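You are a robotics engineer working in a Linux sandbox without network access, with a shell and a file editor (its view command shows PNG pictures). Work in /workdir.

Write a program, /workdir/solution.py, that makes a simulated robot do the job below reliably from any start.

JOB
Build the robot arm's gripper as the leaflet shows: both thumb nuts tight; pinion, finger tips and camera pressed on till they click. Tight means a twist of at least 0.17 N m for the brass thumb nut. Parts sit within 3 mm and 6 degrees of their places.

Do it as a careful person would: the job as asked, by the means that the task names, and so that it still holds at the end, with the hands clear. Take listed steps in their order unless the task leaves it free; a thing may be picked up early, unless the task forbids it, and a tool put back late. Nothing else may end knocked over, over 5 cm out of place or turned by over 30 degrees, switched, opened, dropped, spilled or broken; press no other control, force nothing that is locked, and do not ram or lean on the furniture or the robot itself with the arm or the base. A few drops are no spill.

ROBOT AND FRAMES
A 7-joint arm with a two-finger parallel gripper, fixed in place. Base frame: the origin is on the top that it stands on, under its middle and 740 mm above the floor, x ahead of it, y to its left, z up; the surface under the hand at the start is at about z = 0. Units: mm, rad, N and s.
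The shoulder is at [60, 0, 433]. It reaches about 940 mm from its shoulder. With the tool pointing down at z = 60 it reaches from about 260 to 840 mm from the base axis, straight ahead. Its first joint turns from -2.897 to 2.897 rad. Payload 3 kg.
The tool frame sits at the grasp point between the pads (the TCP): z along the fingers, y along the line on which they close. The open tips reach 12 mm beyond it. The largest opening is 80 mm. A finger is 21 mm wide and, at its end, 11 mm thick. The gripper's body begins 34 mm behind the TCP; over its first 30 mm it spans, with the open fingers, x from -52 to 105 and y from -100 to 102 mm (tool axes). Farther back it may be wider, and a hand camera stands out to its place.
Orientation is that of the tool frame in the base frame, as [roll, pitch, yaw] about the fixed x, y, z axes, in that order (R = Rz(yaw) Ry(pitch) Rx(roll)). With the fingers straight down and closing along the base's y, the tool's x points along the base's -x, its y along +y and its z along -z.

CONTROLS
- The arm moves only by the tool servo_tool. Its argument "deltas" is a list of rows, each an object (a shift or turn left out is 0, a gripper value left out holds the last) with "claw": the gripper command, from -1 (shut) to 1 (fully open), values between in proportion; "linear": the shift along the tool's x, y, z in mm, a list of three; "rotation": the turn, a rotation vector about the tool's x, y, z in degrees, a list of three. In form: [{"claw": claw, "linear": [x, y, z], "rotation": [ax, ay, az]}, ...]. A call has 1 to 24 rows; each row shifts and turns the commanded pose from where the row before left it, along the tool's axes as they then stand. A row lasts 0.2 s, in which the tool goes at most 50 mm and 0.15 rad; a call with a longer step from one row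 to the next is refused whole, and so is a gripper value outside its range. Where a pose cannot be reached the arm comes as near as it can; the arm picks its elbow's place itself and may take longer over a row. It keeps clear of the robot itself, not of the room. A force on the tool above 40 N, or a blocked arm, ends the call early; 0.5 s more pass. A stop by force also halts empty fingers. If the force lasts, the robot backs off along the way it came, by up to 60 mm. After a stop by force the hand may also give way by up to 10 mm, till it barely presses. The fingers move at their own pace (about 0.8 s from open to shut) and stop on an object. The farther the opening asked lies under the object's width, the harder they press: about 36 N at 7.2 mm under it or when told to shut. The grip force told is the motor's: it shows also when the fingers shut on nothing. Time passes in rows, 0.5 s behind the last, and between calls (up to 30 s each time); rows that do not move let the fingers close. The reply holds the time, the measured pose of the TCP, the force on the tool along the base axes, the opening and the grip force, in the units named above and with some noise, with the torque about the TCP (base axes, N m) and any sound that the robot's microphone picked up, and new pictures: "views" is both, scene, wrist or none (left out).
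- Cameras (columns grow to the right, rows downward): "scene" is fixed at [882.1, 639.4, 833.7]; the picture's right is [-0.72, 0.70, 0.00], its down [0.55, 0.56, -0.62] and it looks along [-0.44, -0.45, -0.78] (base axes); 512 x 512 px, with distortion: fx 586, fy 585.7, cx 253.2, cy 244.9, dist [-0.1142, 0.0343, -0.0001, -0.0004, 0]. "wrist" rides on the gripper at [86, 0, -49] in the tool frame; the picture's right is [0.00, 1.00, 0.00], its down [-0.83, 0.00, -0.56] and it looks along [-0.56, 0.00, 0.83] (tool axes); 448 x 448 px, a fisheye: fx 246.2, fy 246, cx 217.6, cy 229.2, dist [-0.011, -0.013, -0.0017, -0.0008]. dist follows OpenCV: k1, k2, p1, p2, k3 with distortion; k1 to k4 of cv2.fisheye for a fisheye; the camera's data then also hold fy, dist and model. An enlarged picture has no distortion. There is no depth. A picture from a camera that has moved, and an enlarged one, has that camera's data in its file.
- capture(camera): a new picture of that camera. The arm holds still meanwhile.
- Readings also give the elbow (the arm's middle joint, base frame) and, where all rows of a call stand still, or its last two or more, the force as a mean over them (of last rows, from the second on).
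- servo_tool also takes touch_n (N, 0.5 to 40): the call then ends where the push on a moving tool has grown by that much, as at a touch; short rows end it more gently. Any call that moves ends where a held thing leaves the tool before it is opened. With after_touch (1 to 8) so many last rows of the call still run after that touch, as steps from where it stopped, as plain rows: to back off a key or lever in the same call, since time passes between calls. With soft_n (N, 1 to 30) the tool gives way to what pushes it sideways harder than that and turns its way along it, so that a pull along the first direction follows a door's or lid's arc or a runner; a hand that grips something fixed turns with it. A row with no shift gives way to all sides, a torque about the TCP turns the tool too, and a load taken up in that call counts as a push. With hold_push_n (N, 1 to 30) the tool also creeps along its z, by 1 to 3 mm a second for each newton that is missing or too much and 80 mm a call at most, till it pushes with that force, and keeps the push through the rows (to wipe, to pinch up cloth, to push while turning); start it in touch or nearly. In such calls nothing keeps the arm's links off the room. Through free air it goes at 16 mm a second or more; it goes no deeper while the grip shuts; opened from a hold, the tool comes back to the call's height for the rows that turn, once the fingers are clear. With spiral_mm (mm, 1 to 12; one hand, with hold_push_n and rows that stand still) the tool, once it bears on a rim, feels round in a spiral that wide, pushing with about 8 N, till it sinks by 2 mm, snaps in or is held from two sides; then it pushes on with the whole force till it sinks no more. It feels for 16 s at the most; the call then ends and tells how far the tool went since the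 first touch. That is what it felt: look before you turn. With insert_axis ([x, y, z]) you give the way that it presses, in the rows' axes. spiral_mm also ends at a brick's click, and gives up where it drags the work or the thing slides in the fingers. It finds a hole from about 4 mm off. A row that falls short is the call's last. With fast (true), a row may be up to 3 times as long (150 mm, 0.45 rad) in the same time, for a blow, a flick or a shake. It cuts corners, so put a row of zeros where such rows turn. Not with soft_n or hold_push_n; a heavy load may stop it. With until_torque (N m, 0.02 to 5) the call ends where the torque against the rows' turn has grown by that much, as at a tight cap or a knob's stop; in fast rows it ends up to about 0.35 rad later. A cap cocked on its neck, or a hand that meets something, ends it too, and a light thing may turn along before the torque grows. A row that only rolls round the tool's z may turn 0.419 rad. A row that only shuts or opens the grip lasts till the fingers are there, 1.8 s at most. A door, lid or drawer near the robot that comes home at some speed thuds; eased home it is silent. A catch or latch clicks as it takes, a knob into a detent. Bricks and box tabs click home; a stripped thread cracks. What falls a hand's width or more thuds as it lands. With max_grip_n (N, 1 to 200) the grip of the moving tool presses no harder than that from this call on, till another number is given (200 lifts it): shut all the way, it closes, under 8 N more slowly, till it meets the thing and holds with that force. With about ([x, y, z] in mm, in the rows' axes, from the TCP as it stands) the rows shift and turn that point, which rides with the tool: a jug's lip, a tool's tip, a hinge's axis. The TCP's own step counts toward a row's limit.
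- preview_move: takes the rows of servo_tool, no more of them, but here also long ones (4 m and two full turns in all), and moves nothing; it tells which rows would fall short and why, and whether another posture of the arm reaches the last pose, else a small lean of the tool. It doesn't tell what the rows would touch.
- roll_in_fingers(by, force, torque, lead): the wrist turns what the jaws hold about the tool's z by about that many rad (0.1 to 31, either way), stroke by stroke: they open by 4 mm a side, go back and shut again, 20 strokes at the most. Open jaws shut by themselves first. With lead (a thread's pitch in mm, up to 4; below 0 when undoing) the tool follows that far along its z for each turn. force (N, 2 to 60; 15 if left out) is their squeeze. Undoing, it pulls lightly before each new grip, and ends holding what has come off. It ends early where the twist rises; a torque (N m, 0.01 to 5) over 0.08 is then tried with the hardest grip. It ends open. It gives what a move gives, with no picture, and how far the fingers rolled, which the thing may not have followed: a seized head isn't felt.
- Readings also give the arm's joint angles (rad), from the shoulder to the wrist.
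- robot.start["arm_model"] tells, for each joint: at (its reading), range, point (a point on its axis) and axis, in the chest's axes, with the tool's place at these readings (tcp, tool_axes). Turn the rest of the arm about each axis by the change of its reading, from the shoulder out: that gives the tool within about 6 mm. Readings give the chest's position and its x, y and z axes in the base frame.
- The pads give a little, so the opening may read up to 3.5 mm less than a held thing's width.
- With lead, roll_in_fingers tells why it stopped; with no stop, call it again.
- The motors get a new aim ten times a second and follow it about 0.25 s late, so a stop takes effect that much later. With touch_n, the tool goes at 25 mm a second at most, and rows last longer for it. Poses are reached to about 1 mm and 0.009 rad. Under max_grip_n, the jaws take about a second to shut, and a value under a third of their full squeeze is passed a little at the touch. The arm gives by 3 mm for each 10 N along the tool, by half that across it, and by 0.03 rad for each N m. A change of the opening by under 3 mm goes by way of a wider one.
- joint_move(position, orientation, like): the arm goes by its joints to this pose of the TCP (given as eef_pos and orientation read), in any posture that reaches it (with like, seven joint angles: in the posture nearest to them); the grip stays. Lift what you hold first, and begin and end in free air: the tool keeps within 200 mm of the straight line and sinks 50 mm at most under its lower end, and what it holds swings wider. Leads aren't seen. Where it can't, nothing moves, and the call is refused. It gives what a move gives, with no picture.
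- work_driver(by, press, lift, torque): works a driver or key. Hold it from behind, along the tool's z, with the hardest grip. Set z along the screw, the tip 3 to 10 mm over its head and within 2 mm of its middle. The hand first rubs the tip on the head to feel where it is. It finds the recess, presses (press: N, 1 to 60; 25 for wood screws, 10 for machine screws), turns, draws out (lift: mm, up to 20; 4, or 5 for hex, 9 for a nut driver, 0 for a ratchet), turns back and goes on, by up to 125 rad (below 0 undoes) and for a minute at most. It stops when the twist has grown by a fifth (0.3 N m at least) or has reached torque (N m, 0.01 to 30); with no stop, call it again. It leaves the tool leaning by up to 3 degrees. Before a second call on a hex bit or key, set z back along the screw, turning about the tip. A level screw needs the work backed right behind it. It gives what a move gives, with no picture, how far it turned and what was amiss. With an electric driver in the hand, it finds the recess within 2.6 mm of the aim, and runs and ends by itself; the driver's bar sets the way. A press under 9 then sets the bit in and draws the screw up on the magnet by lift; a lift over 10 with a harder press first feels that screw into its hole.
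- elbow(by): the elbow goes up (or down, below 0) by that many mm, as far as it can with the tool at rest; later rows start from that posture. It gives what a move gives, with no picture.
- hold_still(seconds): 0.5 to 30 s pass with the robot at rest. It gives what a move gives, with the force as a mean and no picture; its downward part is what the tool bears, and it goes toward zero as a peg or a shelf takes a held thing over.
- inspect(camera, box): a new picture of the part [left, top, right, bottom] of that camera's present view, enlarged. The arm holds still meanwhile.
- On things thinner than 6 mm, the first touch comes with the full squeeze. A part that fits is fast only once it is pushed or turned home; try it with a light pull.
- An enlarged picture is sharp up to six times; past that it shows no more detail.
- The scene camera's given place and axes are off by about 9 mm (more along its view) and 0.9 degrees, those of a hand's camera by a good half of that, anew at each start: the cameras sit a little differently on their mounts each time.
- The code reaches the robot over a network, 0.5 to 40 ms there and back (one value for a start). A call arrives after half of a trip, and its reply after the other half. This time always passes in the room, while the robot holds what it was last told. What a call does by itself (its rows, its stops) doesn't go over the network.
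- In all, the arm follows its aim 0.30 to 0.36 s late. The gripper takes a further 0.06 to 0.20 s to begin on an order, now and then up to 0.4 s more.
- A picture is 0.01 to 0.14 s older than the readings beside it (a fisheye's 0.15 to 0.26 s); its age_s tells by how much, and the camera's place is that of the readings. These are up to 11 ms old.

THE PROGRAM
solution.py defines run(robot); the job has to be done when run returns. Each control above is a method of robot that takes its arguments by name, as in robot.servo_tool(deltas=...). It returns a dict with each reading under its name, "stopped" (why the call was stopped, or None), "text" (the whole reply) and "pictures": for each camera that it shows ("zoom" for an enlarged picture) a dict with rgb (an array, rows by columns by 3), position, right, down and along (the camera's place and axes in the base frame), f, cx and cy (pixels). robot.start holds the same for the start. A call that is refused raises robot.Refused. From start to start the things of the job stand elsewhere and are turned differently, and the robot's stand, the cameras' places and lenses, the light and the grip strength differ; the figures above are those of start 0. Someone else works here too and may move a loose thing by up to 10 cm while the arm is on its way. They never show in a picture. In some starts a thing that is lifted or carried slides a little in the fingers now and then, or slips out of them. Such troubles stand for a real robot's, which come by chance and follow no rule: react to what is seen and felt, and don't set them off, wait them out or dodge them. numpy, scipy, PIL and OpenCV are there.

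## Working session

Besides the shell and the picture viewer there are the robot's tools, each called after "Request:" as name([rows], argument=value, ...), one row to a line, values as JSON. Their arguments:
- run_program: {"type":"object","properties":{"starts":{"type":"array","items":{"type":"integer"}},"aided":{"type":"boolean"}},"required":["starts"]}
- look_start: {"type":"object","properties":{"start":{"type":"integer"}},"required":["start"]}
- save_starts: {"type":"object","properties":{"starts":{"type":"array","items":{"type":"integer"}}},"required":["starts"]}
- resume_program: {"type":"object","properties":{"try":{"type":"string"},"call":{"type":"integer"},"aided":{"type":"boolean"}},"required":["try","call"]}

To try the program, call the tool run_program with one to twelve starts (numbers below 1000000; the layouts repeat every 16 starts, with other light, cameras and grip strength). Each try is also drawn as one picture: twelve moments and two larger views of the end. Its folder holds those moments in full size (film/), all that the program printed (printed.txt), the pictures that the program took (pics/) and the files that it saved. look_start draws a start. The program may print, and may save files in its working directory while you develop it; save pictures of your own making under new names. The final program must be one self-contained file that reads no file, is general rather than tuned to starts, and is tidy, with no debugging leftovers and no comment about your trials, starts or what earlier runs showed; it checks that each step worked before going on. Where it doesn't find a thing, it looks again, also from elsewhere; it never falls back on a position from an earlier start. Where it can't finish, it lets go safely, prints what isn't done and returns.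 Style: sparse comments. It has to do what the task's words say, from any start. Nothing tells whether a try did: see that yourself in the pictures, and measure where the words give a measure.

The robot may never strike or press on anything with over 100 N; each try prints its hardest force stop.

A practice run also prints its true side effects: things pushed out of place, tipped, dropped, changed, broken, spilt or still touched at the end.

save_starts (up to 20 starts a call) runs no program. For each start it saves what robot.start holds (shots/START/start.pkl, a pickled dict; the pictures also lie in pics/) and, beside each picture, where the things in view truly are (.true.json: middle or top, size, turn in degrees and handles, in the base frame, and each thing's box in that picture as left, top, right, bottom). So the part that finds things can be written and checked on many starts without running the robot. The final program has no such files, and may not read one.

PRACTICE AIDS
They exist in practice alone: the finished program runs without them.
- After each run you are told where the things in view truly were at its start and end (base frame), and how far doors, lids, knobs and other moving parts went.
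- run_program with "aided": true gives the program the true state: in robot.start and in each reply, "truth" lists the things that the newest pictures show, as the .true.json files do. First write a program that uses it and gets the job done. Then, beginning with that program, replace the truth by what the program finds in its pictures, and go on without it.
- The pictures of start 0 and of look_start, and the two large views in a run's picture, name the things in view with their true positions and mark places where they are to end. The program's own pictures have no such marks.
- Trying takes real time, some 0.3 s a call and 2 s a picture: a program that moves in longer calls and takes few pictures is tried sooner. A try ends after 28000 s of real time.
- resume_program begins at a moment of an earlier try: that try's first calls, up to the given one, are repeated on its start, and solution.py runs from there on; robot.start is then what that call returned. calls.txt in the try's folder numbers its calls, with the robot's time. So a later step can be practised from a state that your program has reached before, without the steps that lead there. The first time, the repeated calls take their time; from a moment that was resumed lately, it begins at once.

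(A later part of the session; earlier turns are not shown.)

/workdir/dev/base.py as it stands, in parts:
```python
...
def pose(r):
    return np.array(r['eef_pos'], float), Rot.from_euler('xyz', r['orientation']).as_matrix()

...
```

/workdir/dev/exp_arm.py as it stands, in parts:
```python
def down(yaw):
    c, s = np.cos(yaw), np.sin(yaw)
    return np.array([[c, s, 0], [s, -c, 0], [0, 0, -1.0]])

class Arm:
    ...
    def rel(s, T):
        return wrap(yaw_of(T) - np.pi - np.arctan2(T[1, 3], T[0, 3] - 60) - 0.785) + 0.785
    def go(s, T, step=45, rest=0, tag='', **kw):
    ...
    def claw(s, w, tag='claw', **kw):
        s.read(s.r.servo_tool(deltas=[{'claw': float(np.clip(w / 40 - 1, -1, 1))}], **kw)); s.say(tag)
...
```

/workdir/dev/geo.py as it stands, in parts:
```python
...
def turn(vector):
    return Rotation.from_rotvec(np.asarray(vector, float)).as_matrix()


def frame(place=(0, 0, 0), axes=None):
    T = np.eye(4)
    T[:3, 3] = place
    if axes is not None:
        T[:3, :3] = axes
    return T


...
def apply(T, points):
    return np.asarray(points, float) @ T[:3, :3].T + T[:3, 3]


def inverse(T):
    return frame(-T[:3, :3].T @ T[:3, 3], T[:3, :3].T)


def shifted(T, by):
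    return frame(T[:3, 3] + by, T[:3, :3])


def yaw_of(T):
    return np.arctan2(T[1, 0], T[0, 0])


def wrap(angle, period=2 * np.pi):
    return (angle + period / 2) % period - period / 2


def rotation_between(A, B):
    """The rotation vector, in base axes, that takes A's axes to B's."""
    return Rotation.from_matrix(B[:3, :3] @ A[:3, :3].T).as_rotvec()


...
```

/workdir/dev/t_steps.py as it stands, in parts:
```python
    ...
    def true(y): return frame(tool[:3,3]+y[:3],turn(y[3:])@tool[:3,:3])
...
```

View /workdir/tmp/a.png

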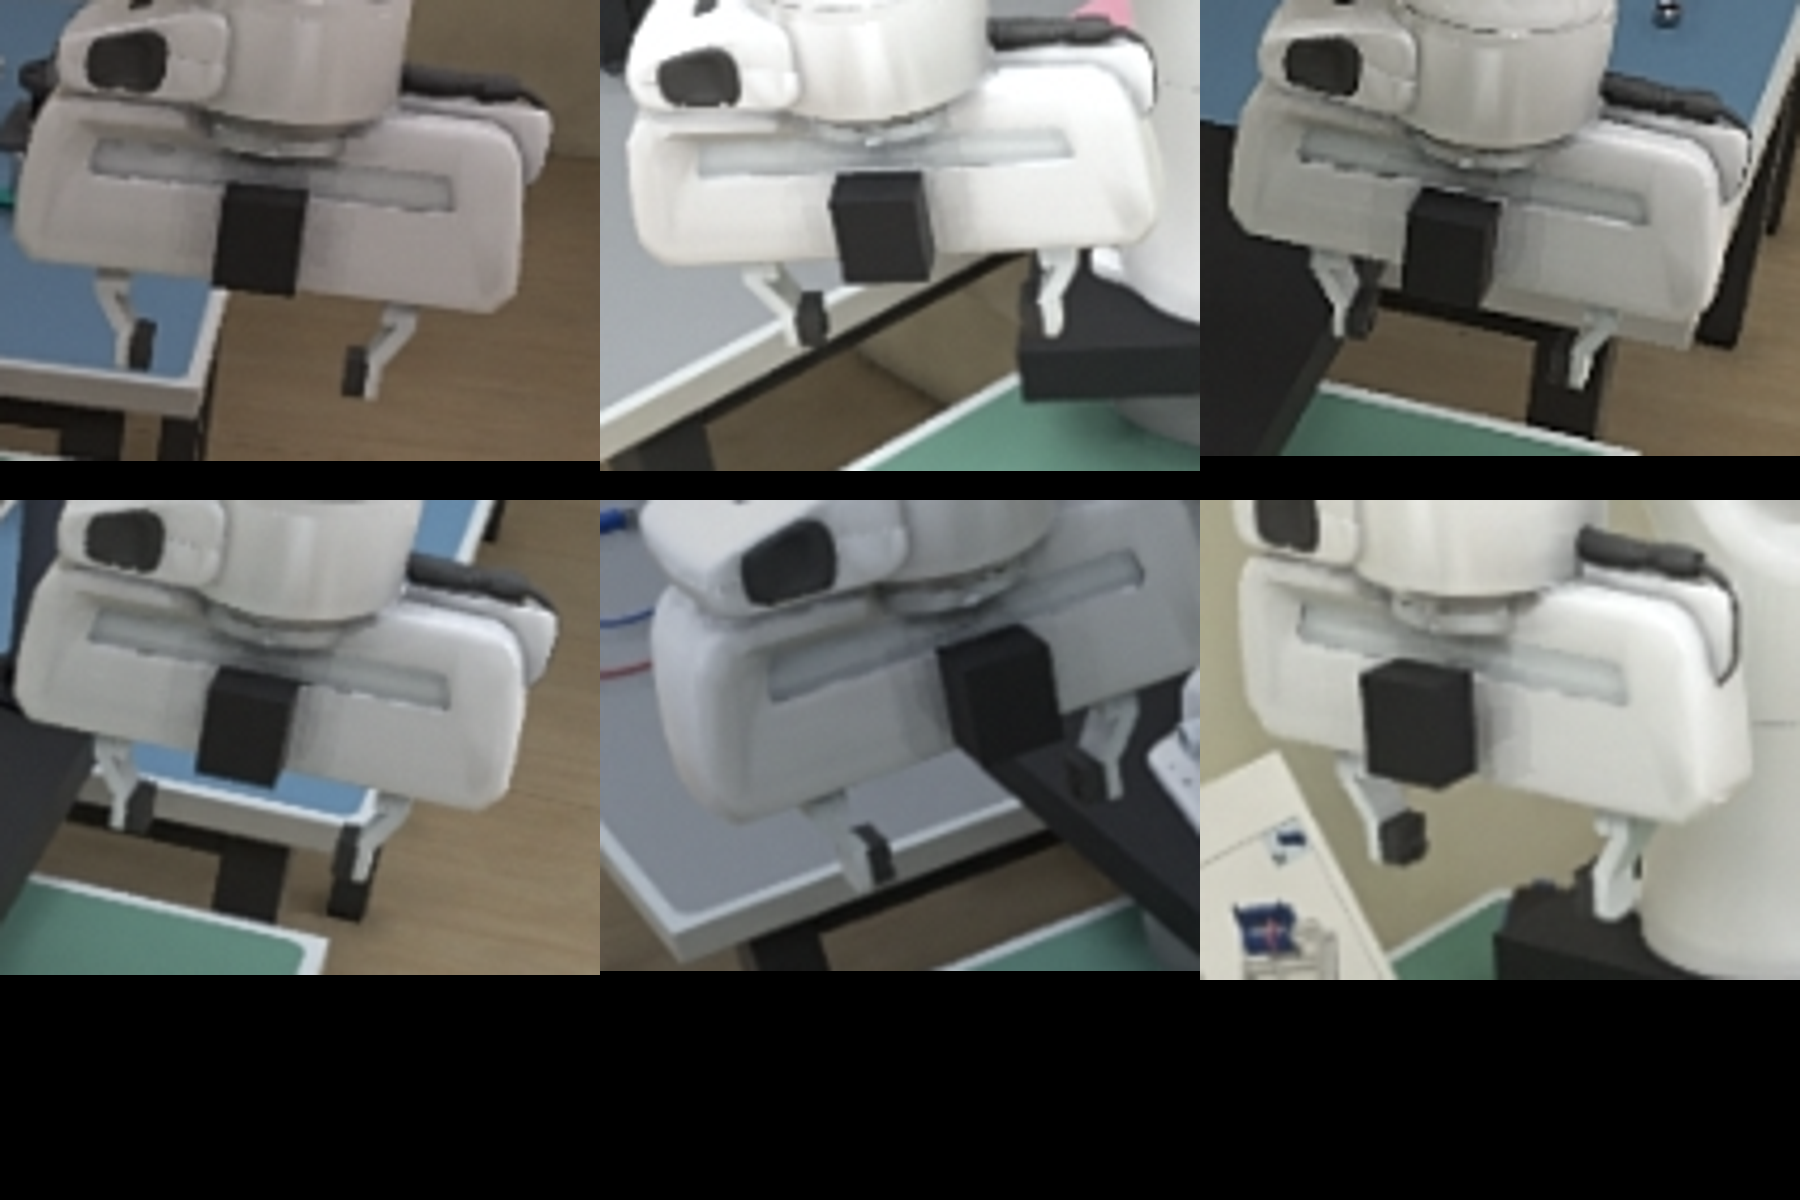

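View /workdir/tmp/b.png

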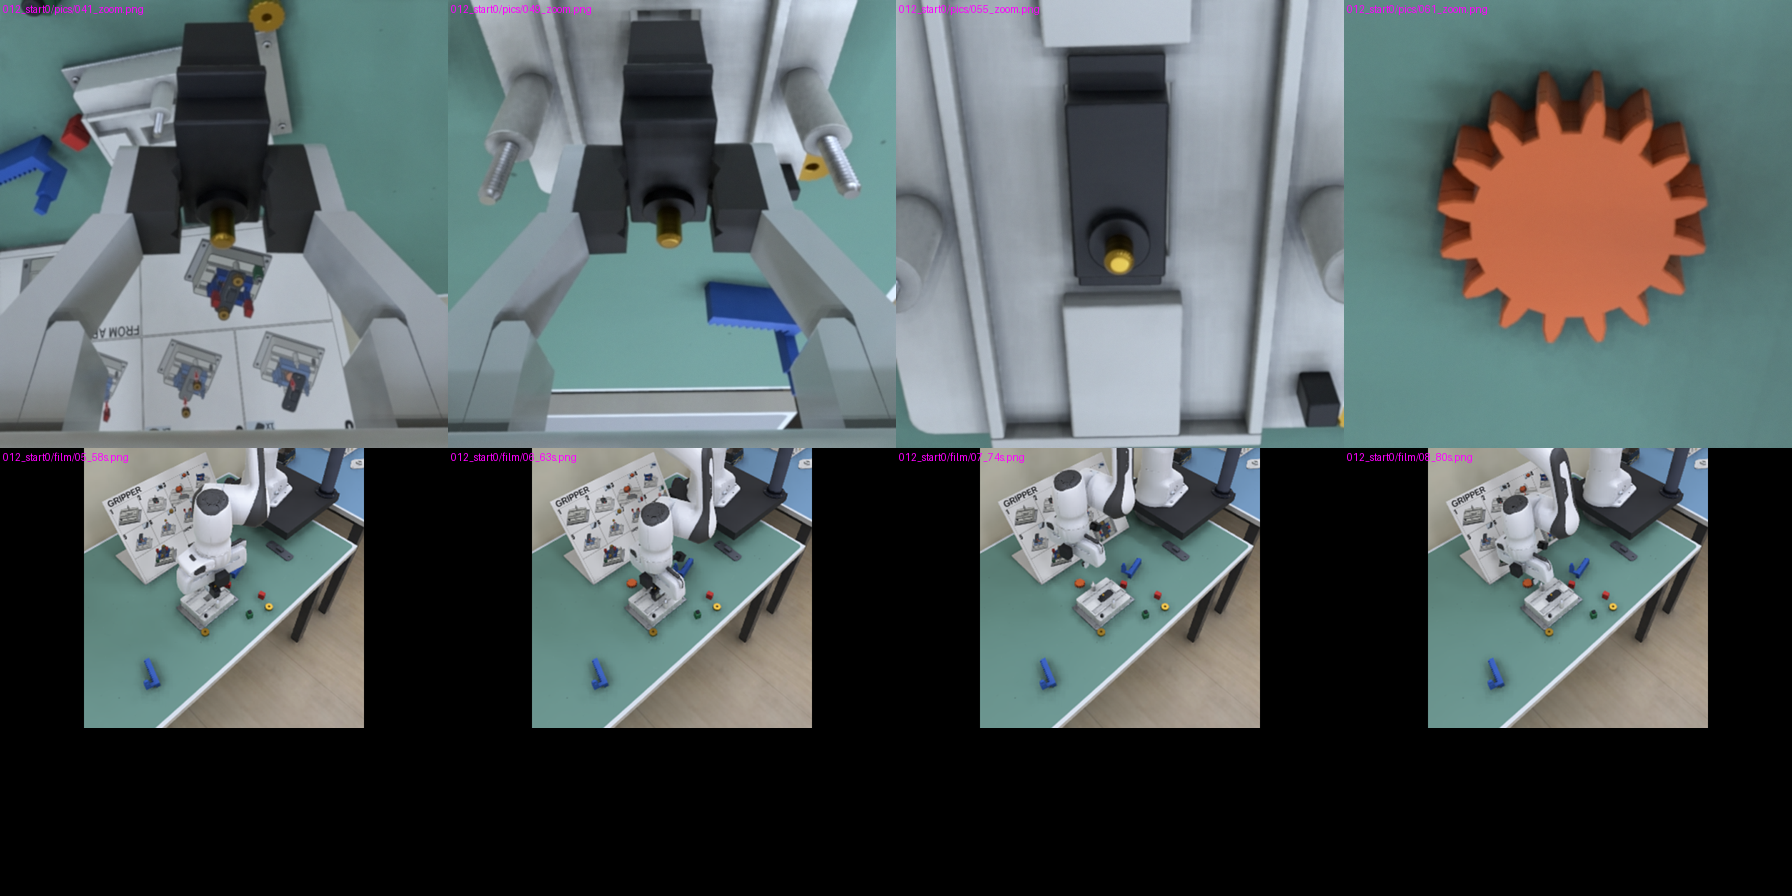

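```bash
cd /workdir && cat > tmp/e1.py <<'E'
def run(robot):
    a = Arm(robot); stud = np.array([500.05, 235.9, 74.45])
    a.claw(0, '')
    first = True
    def probe(yaw, x, y, zmin):
        nonlocal first
        R = down(yaw); p = stud - R @ [x, y, 0]; p[2] = max(a.aim[2, 3], 0)
        top = 92 if abs(y) < 24 and abs(x) < 15 else 70 if abs(x) < 15 and abs(y) < 40 else 52
        if abs(wrap(yaw_of(a.aim) - yaw)) > .1:
            a.go(shifted(a.aim, [0, 0, 130 - a.aim[2, 3]])); a.go(frame([*p[:2], 130], R), rest=1)
        else:
            a.go(shifted(a.aim, [0, 0, max(top, a.aim[2, 3] + 8) - a.aim[2, 3]])); a.go(frame([*p[:2], a.aim[2, 3]], R), rest=1)
        a.go(frame([*p[:2], top], R), rest=1)
        s = a.say; a.say = lambda *k: None
        a.go(frame([*p[:2], zmin], R), step=4, touch_n=3); a.say = s
        if first: print(a.last['text'], a.last['stopped']); first = False
        hit = 'commanded pose' in a.last['text'] or 'touch' in a.last['text']
        if hit: a.aim = a.pose.copy()
        print('probe', apply(inverse(a.pose), stud).round(1), hit, a.last['contact_force'], a.last['moment'])
    for d in (8, 13, 16, 19, 22): probe(np.pi / 2, 0, d, 54)
    for d in (25, 28, 31, 34, 37, 42, 60, 90, 100, 106): probe(np.pi, 0, -d, 30)
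    for x, y in ((45, 0), (60, 0), (70, 0), (78, 0), (86, 0), (96, 0), (105, 0), (86, 14), (86, 20)): probe(-np.pi / 2, x, y, 18)
    for x, y in ((-35, 0), (-50, 0), (-57, 0), (-42, 18), (-42, 24), (-42, 50), (-33, 50), (-28, 50)): probe(np.pi / 2, x, y, 18)
    a.go(shifted(a.aim, [0, 0, 100]))
    def prev(T):
        A = a.aim; rows = []; P = A
        mid = frame([T[0, 3] - 150 * T[0, 2], T[1, 3] - 150 * T[1, 2], T[2, 3] - 150 * T[2, 2]], T[:3, :3])
        dy = wrap(yaw_of(mid) - yaw_of(A)); want = a.rel(mid) - a.rel(A); dy += 2 * np.pi * np.round((want - dy) / 2 / np.pi)
        t1 = rotation_between(frame(axes=down(yaw_of(mid))), mid)
        Q = [frame(A[:3, 3] * (1 - u) + (mid[:3, 3] + [0, 0, 80]) * u, turn(t1 * u) @ down(yaw_of(A) + u * dy)) for u in (.25, .5, .75, 1)] + [mid, T]
        for q in Q:
            D = inverse(P) @ q; P = q
            rows.append({'linear': D[:3, 3].tolist(), 'rotation': np.degrees(Rotation.from_matrix(D[:3, :3]).as_rotvec()).tolist()})
        r = robot.preview_move(deltas=rows)
        return r
    r = prev(frame((100, 280, 14), down(np.pi / 2))); print(r)
    for name, yaw, tilt, x, ys in (('cam out', np.pi / 2, 0, 100, (285, 275, 270, 265)), ('cam out 30', np.pi / 2, 30, 100, (260, 250, 240)), ('cam out 30 corner', np.pi / 2, 30, 175, (235, 225, 215, 205)),
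                                   ('cam in 45', -np.pi / 2, -45, 100, (260, 245, 230, 220, 210)), ('cam in 45 corner', -np.pi / 2, -45, 170, (225, 215, 205))):
        for y in ys:
            T = frame((x, y, 18), down(yaw) @ turn((0, -np.radians(tilt), 0)))
            print(name, y, T[:3, 2].round(2), prev(T)['text'][:230])
E
cat dev/geo.py dev/models.py dev/exp_arm.py tmp/e1.py > solution.py
```

```text
(no output)
```

Request:
run_program(starts=[0], aided=true)

```text
start 0: the program ran to its end; ended at 179 s after 151 calls; force stops 0; side effects: none; picture: runs/013_start0/film.png
truly, at the start (base frame, mm): black gripper servo middle [559.0, 328.0, 23.0], turned 78.0 degrees; blue toothed jaw middle [782.0, 256.0, 29.0], turned 73.0 degrees; blue toothed jaw middle [328.0, 145.0, 29.0], turned 17.0 degrees; grey bridge plate middle [145.0, 198.0, 8.0], turned -3.0 degrees; orange pinion middle [502.0, 74.0, 6.0], turned -92.0 degrees; red finger tip middle [355.0, 291.0, 12.0], turned -165.0 degrees; red finger tip middle [402.0, 183.0, 12.0], turned 26.0 degrees; brass thumb nut middle [579.0, 264.0, 7.0], turned -120.0 degrees; brass thumb nut middle [372.0, 337.0, 7.0], turned 147.0 degrees; green camera middle [438.0, 314.0, 14.0], turned -22.0 degrees; leaflet middle [388.0, -107.0, 133.0], turned 180.0 degrees
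truly, at the end (base frame, mm): black gripper servo middle [559.0, 328.0, 23.0], turned 78.0 degrees; blue toothed jaw middle [782.0, 256.0, 29.0], turned 73.0 degrees; blue toothed jaw middle [328.0, 145.0, 29.0], turned 17.0 degrees; grey bridge plate middle [145.0, 198.0, 8.0], turned -3.0 degrees; orange pinion middle [502.0, 74.0, 6.0], turned -92.0 degrees; red finger tip middle [355.0, 291.0, 12.0], turned -165.0 degrees; red finger tip middle [402.0, 183.0, 12.0], turned 26.0 degrees; brass thumb nut middle [579.0, 264.0, 7.0], turned -120.0 degrees; brass thumb nut middle [372.0, 337.0, 7.0], turned 147.0 degrees; green camera middle [438.0, 314.0, 14.0], turned -22.0 degrees; leaflet middle [388.0, -107.0, 133.0], turned 180.0 degrees
and 0.175 rad; another posture of the arm reaches the last pose)
cam out 270 [ 0.  0. -1.] would fall short: row 4, 5, 6 (row 4: joint 4, 7 at its end (1 is at the shoulder); short by 19.0 mm and 0.332 rad; no clear posture reaches the last pose from here; it does with the tool turned by [-0.192, -0.192, 0.0] rad about 
cam out 265 [ 0.  0. -1.] would fall short: row 4, 5, 6 (row 4: the arm would meet the robot's body; short by 35.0 mm and 0.628 rad; no clear posture reaches the last pose from here; it does with the tool turned by [-0.192, -0.192, 0.0] rad about the base 
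cam out 30 260 [-0.   -0.5  -0.87] every row is in reach
cam out 30 250 [-0.   -0.5  -0.87] every row is in reach
cam out 30 240 [-0.   -0.5  -0.87] every row is in reach
cam out 30 corner 235 [-0.   -0.5  -0.87] every row is in reach
cam out 30 corner 225 [-0.   -0.5  -0.87] would fall short: row 6 (row 6: the arm would meet the robot's body; short by 7.0 mm and 0.0 rad; no clear posture reaches the last pose from here; it does with the tool turned by [0.0, 0.227, -0.122] rad about the base axes)
cam out 30 corner 215 [-0.   -0.5  -0.87] would fall short: row 6 (row 6: the arm would meet the robot's body; short by 26.0 mm and 0.0 rad; no clear posture reaches the last pose from here; it does with the tool turned by [-0.192, 0.157, -0.087] rad about the base axes)
cam out 30 corner 205 [-0.   -0.5  -0.87] would fall short: row 6 (row 6: the arm would meet the robot's body; short by 46.0 mm and 0.0 rad; no clear posture reaches the last pose from here; it does with the tool turned by [-0.367, 0.314, -0.192] rad about the base axes)
cam in 45 260 [ 0.   -0.71 -0.71] every row is in reach
cam in 45 245 [ 0.   -0.71 -0.71] every row is in reach
cam in 45 230 [ 0.   -0.71 -0.71] every row is in reach
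cam in 45 220 [ 0.   -0.71 -0.71] every row is in reach
cam in 45 210 [ 0.   -0.71 -0.71] would fall short: row 6 (row 6: the arm would meet the robot's body; short by 6.0 mm and 0.0 rad; no clear posture reaches the last pose from here; it does with the tool turned by [-0.262, 0.0, 0.0] rad about the base axes)
cam in 45 corner 225 [ 0.   -0.71 -0.71] every row is in reach
cam in 45 corner 215 [ 0.   -0.71 -0.71] every row is in reach
cam in 45 corner 205 [ 0.   -0.71 -0.71] would fall short: row 6 (row 6: the arm would meet the robot's body; short by 13.0 mm and 0.0 rad; no clear posture reaches the last pose from here; it does with the tool turned by [-0.262, 0.0, 0.0] rad about the base axes)
```

```bash
cd /workdir && cut -c1-330 runs/013_start0/printed.txt | head -62
```

```text
time: 9.1
eef_pos: [492.5, 235.2, 86.8]
orientation: [-3.138, -0.001, 1.574]
contact_force: [-0.8, -0.6, 0.7]
moment: [-0.04, -0.02, -0.06]
grip_width: 0.0
grasp_force: 27.3
joint angles: [0.759, 0.6, -0.188, 2.327, 0.452, 0.25, 1.73]
elbow: [249.6, 155.9, 649.0]
joints allow a turn about the tool's z of: [0.873, -6.283]
chest position: [-0.1, 0.0, 433.1]
chest axes: [[1.0, 0.0, 0.0], [0.0, 1.0, 0.0], [0.0, 0.0, 1.0]]
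stopped in row 3: the force on the tool changed by as much as was asked; the commanded pose now lies on the row's line, as far along as the tool got stopped in row 3: the force on the tool changed by as much as was asked; the commanded pose now lies on the row's line, as far along as the tool got
probe [ 0.7  7.6 12.3] True [-0.8, -0.6, 0.7] [-0.04, -0.02, -0.06]
probe [-0.3 14.2 -3.6] True [0.0, -0.3, 0.5] [0.01, -0.06, 0.0]
probe [-0.2 15.  -3.8] True [0.1, 0.7, 0.0] [-0.01, 0.0, 0.0]
probe [ 0.1 19.3 -3.9] True [-0.7, 0.1, 1.1] [-0.02, -0.01, 0.0]
probe [ 0.5 22.2 -3.8] True [0.4, 0.8, 0.9] [0.02, -0.04, 0.01]
probe [  0.1 -26.3 -20.1] True [0.5, 0.2, 1.3] [0.0, 0.01, 0.01]
probe [ -0.5 -27.6 -19.8] True [0.2, 0.5, 0.4] [-0.03, 0.0, -0.02]
probe [  1.5 -30.7 -33.6] True [0.3, 0.8, 0.4] [0.0, -0.03, 0.01]
probe [ -0.2 -34.6 -33.2] True [-0.6, 0.0, 0.8] [-0.02, -0.01, -0.04]
probe [ -0.1 -37.3 -32.1] True [-0.2, -0.4, 1.5] [-0.04, -0.01, 0.0]
probe [ -0.6 -42.3 -30.9] True [-0.3, 0.0, -0.1] [0.0, -0.01, -0.03]
probe [ -0.7 -58.4 -30.1] True [-0.1, 0.5, 0.8] [0.0, 0.02, 0.02]
probe [ -0.8 -90.1 -33.8] True [-0.6, 0.6, 0.8] [-0.05, -0.01, -0.05]
probe [   1.3 -101.2  -34.2] True [-0.1, 0.2, 0.2] [-0.1, -0.02, 0.0]
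probe [   0.9 -104.9  -44.1] False [-0.3, 0.2, 0.1] [-0.02, 0.01, -0.01]
probe [ 43.6   0.3 -56.9] False [0.2, 0.1, 0.4] [0.02, 0.01, 0.02]
probe [ 59.1  -0.5 -57.8] False [0.6, -0.2, 0.5] [-0.01, -0.05, 0.0]
probe [ 69.1  -0.4 -57.2] False [-0.8, 0.1, 0.5] [0.02, 0.01, 0.0]
probe [ 76.9  -0.9 -57.7] False [-0.1, 0.4, 0.1] [0.0, 0.0, -0.01]
probe [ 84.9  -1.  -54.5] True [-1.0, -0.6, 0.9] [-0.09, -0.01, 0.01]
probe [ 96.    0.3 -48.8] True [-0.5, 0.7, 0.0] [-0.1, -0.02, -0.03]
probe [104.4   1.3 -58.1] False [1.1, 0.2, 0.0] [0.01, 0.01, 0.03]
probe [ 85.5  15.  -57.7] False [0.6, -0.4, 0.4] [-0.04, 0.02, 0.01]
probe [ 85.8  20.7 -58.3] False [0.7, -0.3, -0.3] [-0.03, 0.01, 0.04]
probe [-35.    0.6 -44.9] True [-0.2, 0.4, 0.9] [-0.04, 0.02, -0.02]
probe [-49.7  -1.1 -44.7] True [0.0, -0.4, 0.8] [-0.06, -0.01, -0.02]
probe [-56.3  -0.6 -56.7] False [0.5, 0.6, -0.6] [-0.03, -0.03, -0.02]
probe [-42.8  17.9 -44.8] True [-0.6, 0.2, 0.9] [0.0, -0.06, -0.02]
probe [-40.4  24.4 -50.2] True [1.6, 1.9, 0.0] [-0.1, 0.0, 0.06]
probe [-43.1  50.  -40.6] True [-0.6, 1.0, 0.1] [-0.06, -0.04, 0.04]
probe [-32.6  49.5 -32.1] True [0.1, 0.7, 0.0] [-0.04, -0.01, 0.03]
probe [-29.3  50.2 -29.9] True [0.0, -0.4, -0.2] [-0.03, 0.02, 0.02]
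{'stopped': None, 'text': "would fall short: row 5, 6 (row 5: the arm would meet the robot's body; short by 50.0 mm and 0.0 rad; another posture of the arm reaches the last pose)", 'would fall short': "row 5, 6 (row 5: the arm would meet the robot's body; short by 50.0 mm and 0.0 rad; another posture of the arm reaches the last 
cam out 285 [ 0.  0. -1.] would fall short: row 5, 6 (row 5: the arm would meet the robot's body; short by 8.0 mm and 0.0 rad; another posture of the arm reaches the last pose)
cam out 275 [ 0.  0. -1.] would fall short: row 4, 5, 6 (row 4: the arm would meet the robot's body; short by 10.0 mm and 0.175 rad; another posture of the arm reaches the last pose)
cam out 270 [ 0.  0. -1.] would fall short: row 4, 5, 6 (row 4: joint 4, 7 at its end (1 is at the shoulder); short by 19.0 mm and 0.332 rad; no clear posture reaches the last pose from here; it does with the tool turned by [-0.192, -0.192, 0.0] rad about 
cam out 265 [ 0.  0. -1.] would fall short: row 4, 5, 6 (row 4: the arm would meet the robot's body; short by 35.0 mm and 0.628 rad; no clear posture reaches the last pose from here; it does with the tool turned by [-0.192, -0.192, 0.0] rad about the base 
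cam out 30 260 [-0.   -0.5  -0.87] every row is in reach
cam out 30 250 [-0.   -0.5  -0.87] every row is in reach
cam out 30 240 [-0.   -0.5  -0.87] every row is in reach
cam out 30 corner 235 [-0.   -0.5  -0.87] every row is in reach
cam out 30 corner 225 [-0.   -0.5  -0.87] would fall short: row 6 (row 6: the arm would meet the robot's body; short by 7.0 mm and 0.0 rad; no clear posture reaches the last pose from here; it does with the tool turned by [0.0, 0.227, -0.122] rad about the base axes)
cam out 30 corner 215 [-0.   -0.5  -0.87] would fall short: row 6 (row 6: the arm would meet the robot's body; short by 26.0 mm and 0.0 rad; no clear posture reaches the last pose from here; it does with the tool turned by [-0.192, 0.157, -0.087] rad about the base axes)
cam out 30 corner 205 [-0.   -0.5  -0.87] would fall short: row 6 (row 6: the arm would meet the robot's body; short by 46.0 mm and 0.0 rad; no clear posture reaches the last pose from here; it does with the tool turned by [-0.367, 0.314, -0.192] rad about the base axes)
cam in 45 260 [ 0.   -0.71 -0.71] every row is in reach
cam in 45 245 [ 0.   -0.71 -0.71] every row is in reach
cam in 45 230 [ 0.   -0.71 -0.71] every row is in reach
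cam in 45 220 [ 0.   -0.71 -0.71] every row is in reach
cam in 45 210 [ 0.   -0.71 -0.71] would fall short: row 6 (row 6: the arm would meet the robot's body; short by 6.0 mm and 0.0 rad; no clear posture reaches the last pose from here; it does with the tool turned by [-0.262, 0.0, 0.0] rad about the base axes)
```

```bash
cd /workdir && cat > tmp/col.py <<'E'
import json,pickle,numpy as np,cv2
import matplotlib
E
python3 tmp/col.py 2>&1 | tail -1; cat > tmp/col.py <<'E'
import json,pickle,numpy as np,cv2
np.set_printoptions(precision=2,suppress=True,linewidth=200)
out={}
for i in range(16):
    s=pickle.load(open(f'shots/{i}/start.pkl','rb'))
    for cam in ('scene','wrist'):
        rgb=s['pictures'][cam]['rgb'].astype(float)
        r,g,b=np.moveaxis(rgb,2,0)
        green=(g>1.12*r)&(g>1.02*b)&(g>30)
        if green.mean()<.02: continue
        L=np.log(rgb+8); F=np.dstack([L[...,0]-L[...,1],L[...,2]-L[...,1],L[...,1]])
        ref=np.median(F[green],0); F-=ref
        print(i,cam,green.mean().round(2),np.median(rgb[green],0),ref,F[green].std(0))
        for t in json.load(open(f'shots/{i}/pics/000_{cam}.true.json'))['things']:
            x0,y0,x1,y1=t['box']; P=F[y0:y1,x0:x1].reshape(-1,3)
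            d=np.hypot(P[:,0],P[:,1]); P=P[d>np.percentile(d,70)]
            out.setdefault(t['name'],[]).append(np.median(P,0))
for k,v in out.items():
    v=np.array(v); print(k,len(v),'p5',np.percentile(v,5,0),'med',np.median(v,0),'p95',np.percentile(v,95,0))
E
python3 tmp/col.py
```

```text
ModuleNotFoundError: No module named 'matplotlib'
0 scene 0.29 [101. 142. 138.] [-0.32 -0.03  5.01] [0.02 0.02 0.17]
0 wrist 0.11 [ 96. 138. 134.] [-0.33 -0.02  4.98] [0.03 0.02 0.11]Traceback (most recent call last):
  File "/workdir/tmp/col.py", line 15, in <module>
    x0,y0,x1,y1=t['box']; P=F[y0:y1,x0:x1].reshape(-1,3)
                ~^^^^^^^
KeyError: 'box'
```

```bash
cd /workdir && sed -i "s/            x0,y0,x1,y1=t\['box'\]/            if 'box' not in t: continue\n            x0,y0,x1,y1=t['box']/" tmp/col.py && python3 tmp/col.py
```

```text
0 scene 0.29 [101. 142. 138.] [-0.32 -0.03  5.01] [0.02 0.02 0.17]
0 wrist 0.11 [ 96. 138. 134.] [-0.33 -0.02  4.98] [0.03 0.02 0.11]Traceback (most recent call last):
  File "/workdir/tmp/col.py", line 17, in <module>
    d=np.hypot(P[:,0],P[:,1]); P=P[d>np.percentile(d,70)]
                                     ~~~~~~~~~~~~~^^^^^^
    return _quantile_unchecked(
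        a, q, axis, out, overwrite_input, method, keepdims, weights)
    return _ureduce(a,
                    func=_quantile_ureduce_func,
    ...<5 lines>...
                    overwrite_input=overwrite_input,
                    method=method)
    r = func(a, **kwargs)
    result = _quantile(arr,
                       quantiles=q,
    ...<2 lines>...
                       out=out,
                       weights=wgt)
    slices_having_nans = np.isnan(arr[-1, ...])
                                  ~~~^^^^^^^^^
IndexError: index -1 is out of bounds for axis 0 with size 0
```

```bash
cd /workdir && sed -i "s/x0,y0,x1,y1=t\['box'\]; P=F\[y0:y1,x0:x1\].reshape(-1,3)/x0,y0,x1,y1=np.maximum(t['box'],0); P=F[y0:y1,x0:x1].reshape(-1,3)\n            if len(P)<9: continue/" tmp/col.py && python3 tmp/col.py
```

```text
0 scene 0.29 [101. 142. 138.] [-0.32 -0.03  5.01] [0.02 0.02 0.17]
0 wrist 0.11 [ 96. 138. 134.] [-0.33 -0.02  4.98] [0.03 0.02 0.11]
1 scene 0.25 [ 82. 108.  95.] [-0.25 -0.11  4.75] [0.02 0.02 0.15]
1 wrist 0.23 [ 76. 103.  91.] [-0.28 -0.11  4.71] [0.03 0.02 0.13]
2 scene 0.25 [118. 160. 144.] [-0.29 -0.1   5.12] [0.03 0.02 0.16]
2 wrist 0.18 [128. 163. 144.] [-0.23 -0.12  5.14] [0.02 0.02 0.13]
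3 scene 0.31 [ 88. 121. 111.] [-0.3  -0.08  4.86] [0.02 0.02 0.15]
3 wrist 0.11 [ 92. 126. 116.] [-0.3  -0.08  4.9 ] [0.03 0.02 0.15]
4 scene 0.33 [ 94. 130. 118.] [-0.3  -0.09  4.93] [0.03 0.02 0.16]
4 wrist 0.28 [ 85. 115. 103.] [-0.27 -0.1   4.81] [0.03 0.02 0.14]
5 scene 0.19 [ 73. 104. 100.] [-0.33 -0.04  4.72] [0.03 0.02 0.14]
5 wrist 0.25 [ 76. 109. 104.] [-0.33 -0.05  4.76] [0.03 0.02 0.14]
6 scene 0.3 [ 77. 110. 103.] [-0.33 -0.06  4.77] [0.03 0.02 0.13]
6 wrist 0.26 [67. 99. 94.] [-0.35 -0.05  4.67] [0.03 0.02 0.16]
7 scene 0.23 [112. 160. 155.] [-0.33 -0.03  5.12] [0.03 0.02 0.2 ]
7 wrist 0.35 [ 84. 117. 112.] [-0.31 -0.04  4.83] [0.02 0.02 0.14]
8 scene 0.31 [ 98. 134. 117.] [-0.29 -0.12  4.96] [0.02 0.02 0.16]
8 wrist 0.3 [ 99. 135. 120.] [-0.29 -0.11  4.96] [0.03 0.02 0.14]
9 scene 0.31 [ 91. 121. 107.] [-0.26 -0.12  4.86] [0.02 0.02 0.18]
9 wrist 0.36 [ 79. 105.  94.] [-0.26 -0.1   4.73] [0.02 0.02 0.13]
10 scene 0.21 [ 87. 128. 119.] [-0.36 -0.07  4.91] [0.04 0.02 0.17]
10 wrist 0.3 [ 79. 112.  99.] [-0.32 -0.11  4.79] [0.04 0.02 0.17]
11 scene 0.27 [114. 156. 138.] [-0.29 -0.12  5.1 ] [0.03 0.02 0.18]
11 wrist 0.31 [ 99. 127. 109.] [-0.23 -0.14  4.91] [0.02 0.02 0.14]
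12 scene 0.27 [121. 159. 139.] [-0.26 -0.12  5.12] [0.03 0.02 0.17]
12 wrist 0.23 [100. 133. 120.] [-0.26 -0.1   4.95] [0.03 0.02 0.13]
13 scene 0.33 [101. 132. 116.] [-0.25 -0.11  4.94] [0.02 0.02 0.16]
13 wrist 0.28 [105. 144. 132.] [-0.29 -0.08  5.02] [0.03 0.02 0.13]
14 scene 0.27 [104. 142. 127.] [-0.29 -0.1   5.01] [0.03 0.02 0.15]
14 wrist 0.32 [ 74. 110. 105.] [-0.37 -0.04  4.77] [0.05 0.02 0.16]
15 scene 0.25 [ 98. 139. 135.] [-0.32 -0.03  4.99] [0.02 0.02 0.19]
15 wrist 0.26 [ 89. 122. 116.] [-0.29 -0.05  4.87] [0.02 0.02 0.14]
black gripper servo 31 p5 [ 0.2   0.06 -1.06] med [ 0.25  0.12 -0.86] p95 [ 0.27  0.14 -0.56]
blue toothed jaw 62 p5 [-0.27  0.58 -0.96] med [-0.17  0.65 -0.66] p95 [-0.05  0.7  -0.31]
grey bridge plate 27 p5 [ 0.23  0.06 -0.92] med [ 0.25  0.16 -0.45] p95 [ 0.29  0.17 -0.09]
orange pinion 32 p5 [ 0.85 -0.53 -0.4 ] med [ 0.94 -0.45 -0.24] p95 [ 0.98 -0.32 -0.14]
red finger tip 62 p5 [ 1.07 -0.03 -1.39] med [ 1.31 -0.   -1.08] p95 [ 1.35  0.03 -0.68]
brass thumb nut 62 p5 [ 0.42 -0.94 -0.6 ] med [ 0.5  -0.82 -0.25] p95 [ 0.55 -0.67  0.21]
green camera 31 p5 [-0.53 -0.3  -0.8 ] med [-0.43 -0.26 -0.69] p95 [-0.21 -0.15 -0.51]
leaflet 14 p5 [ 0.29 -0.04 -0.  ] med [0.31 0.04 0.1 ] p95 [0.32 0.06 0.23]
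```

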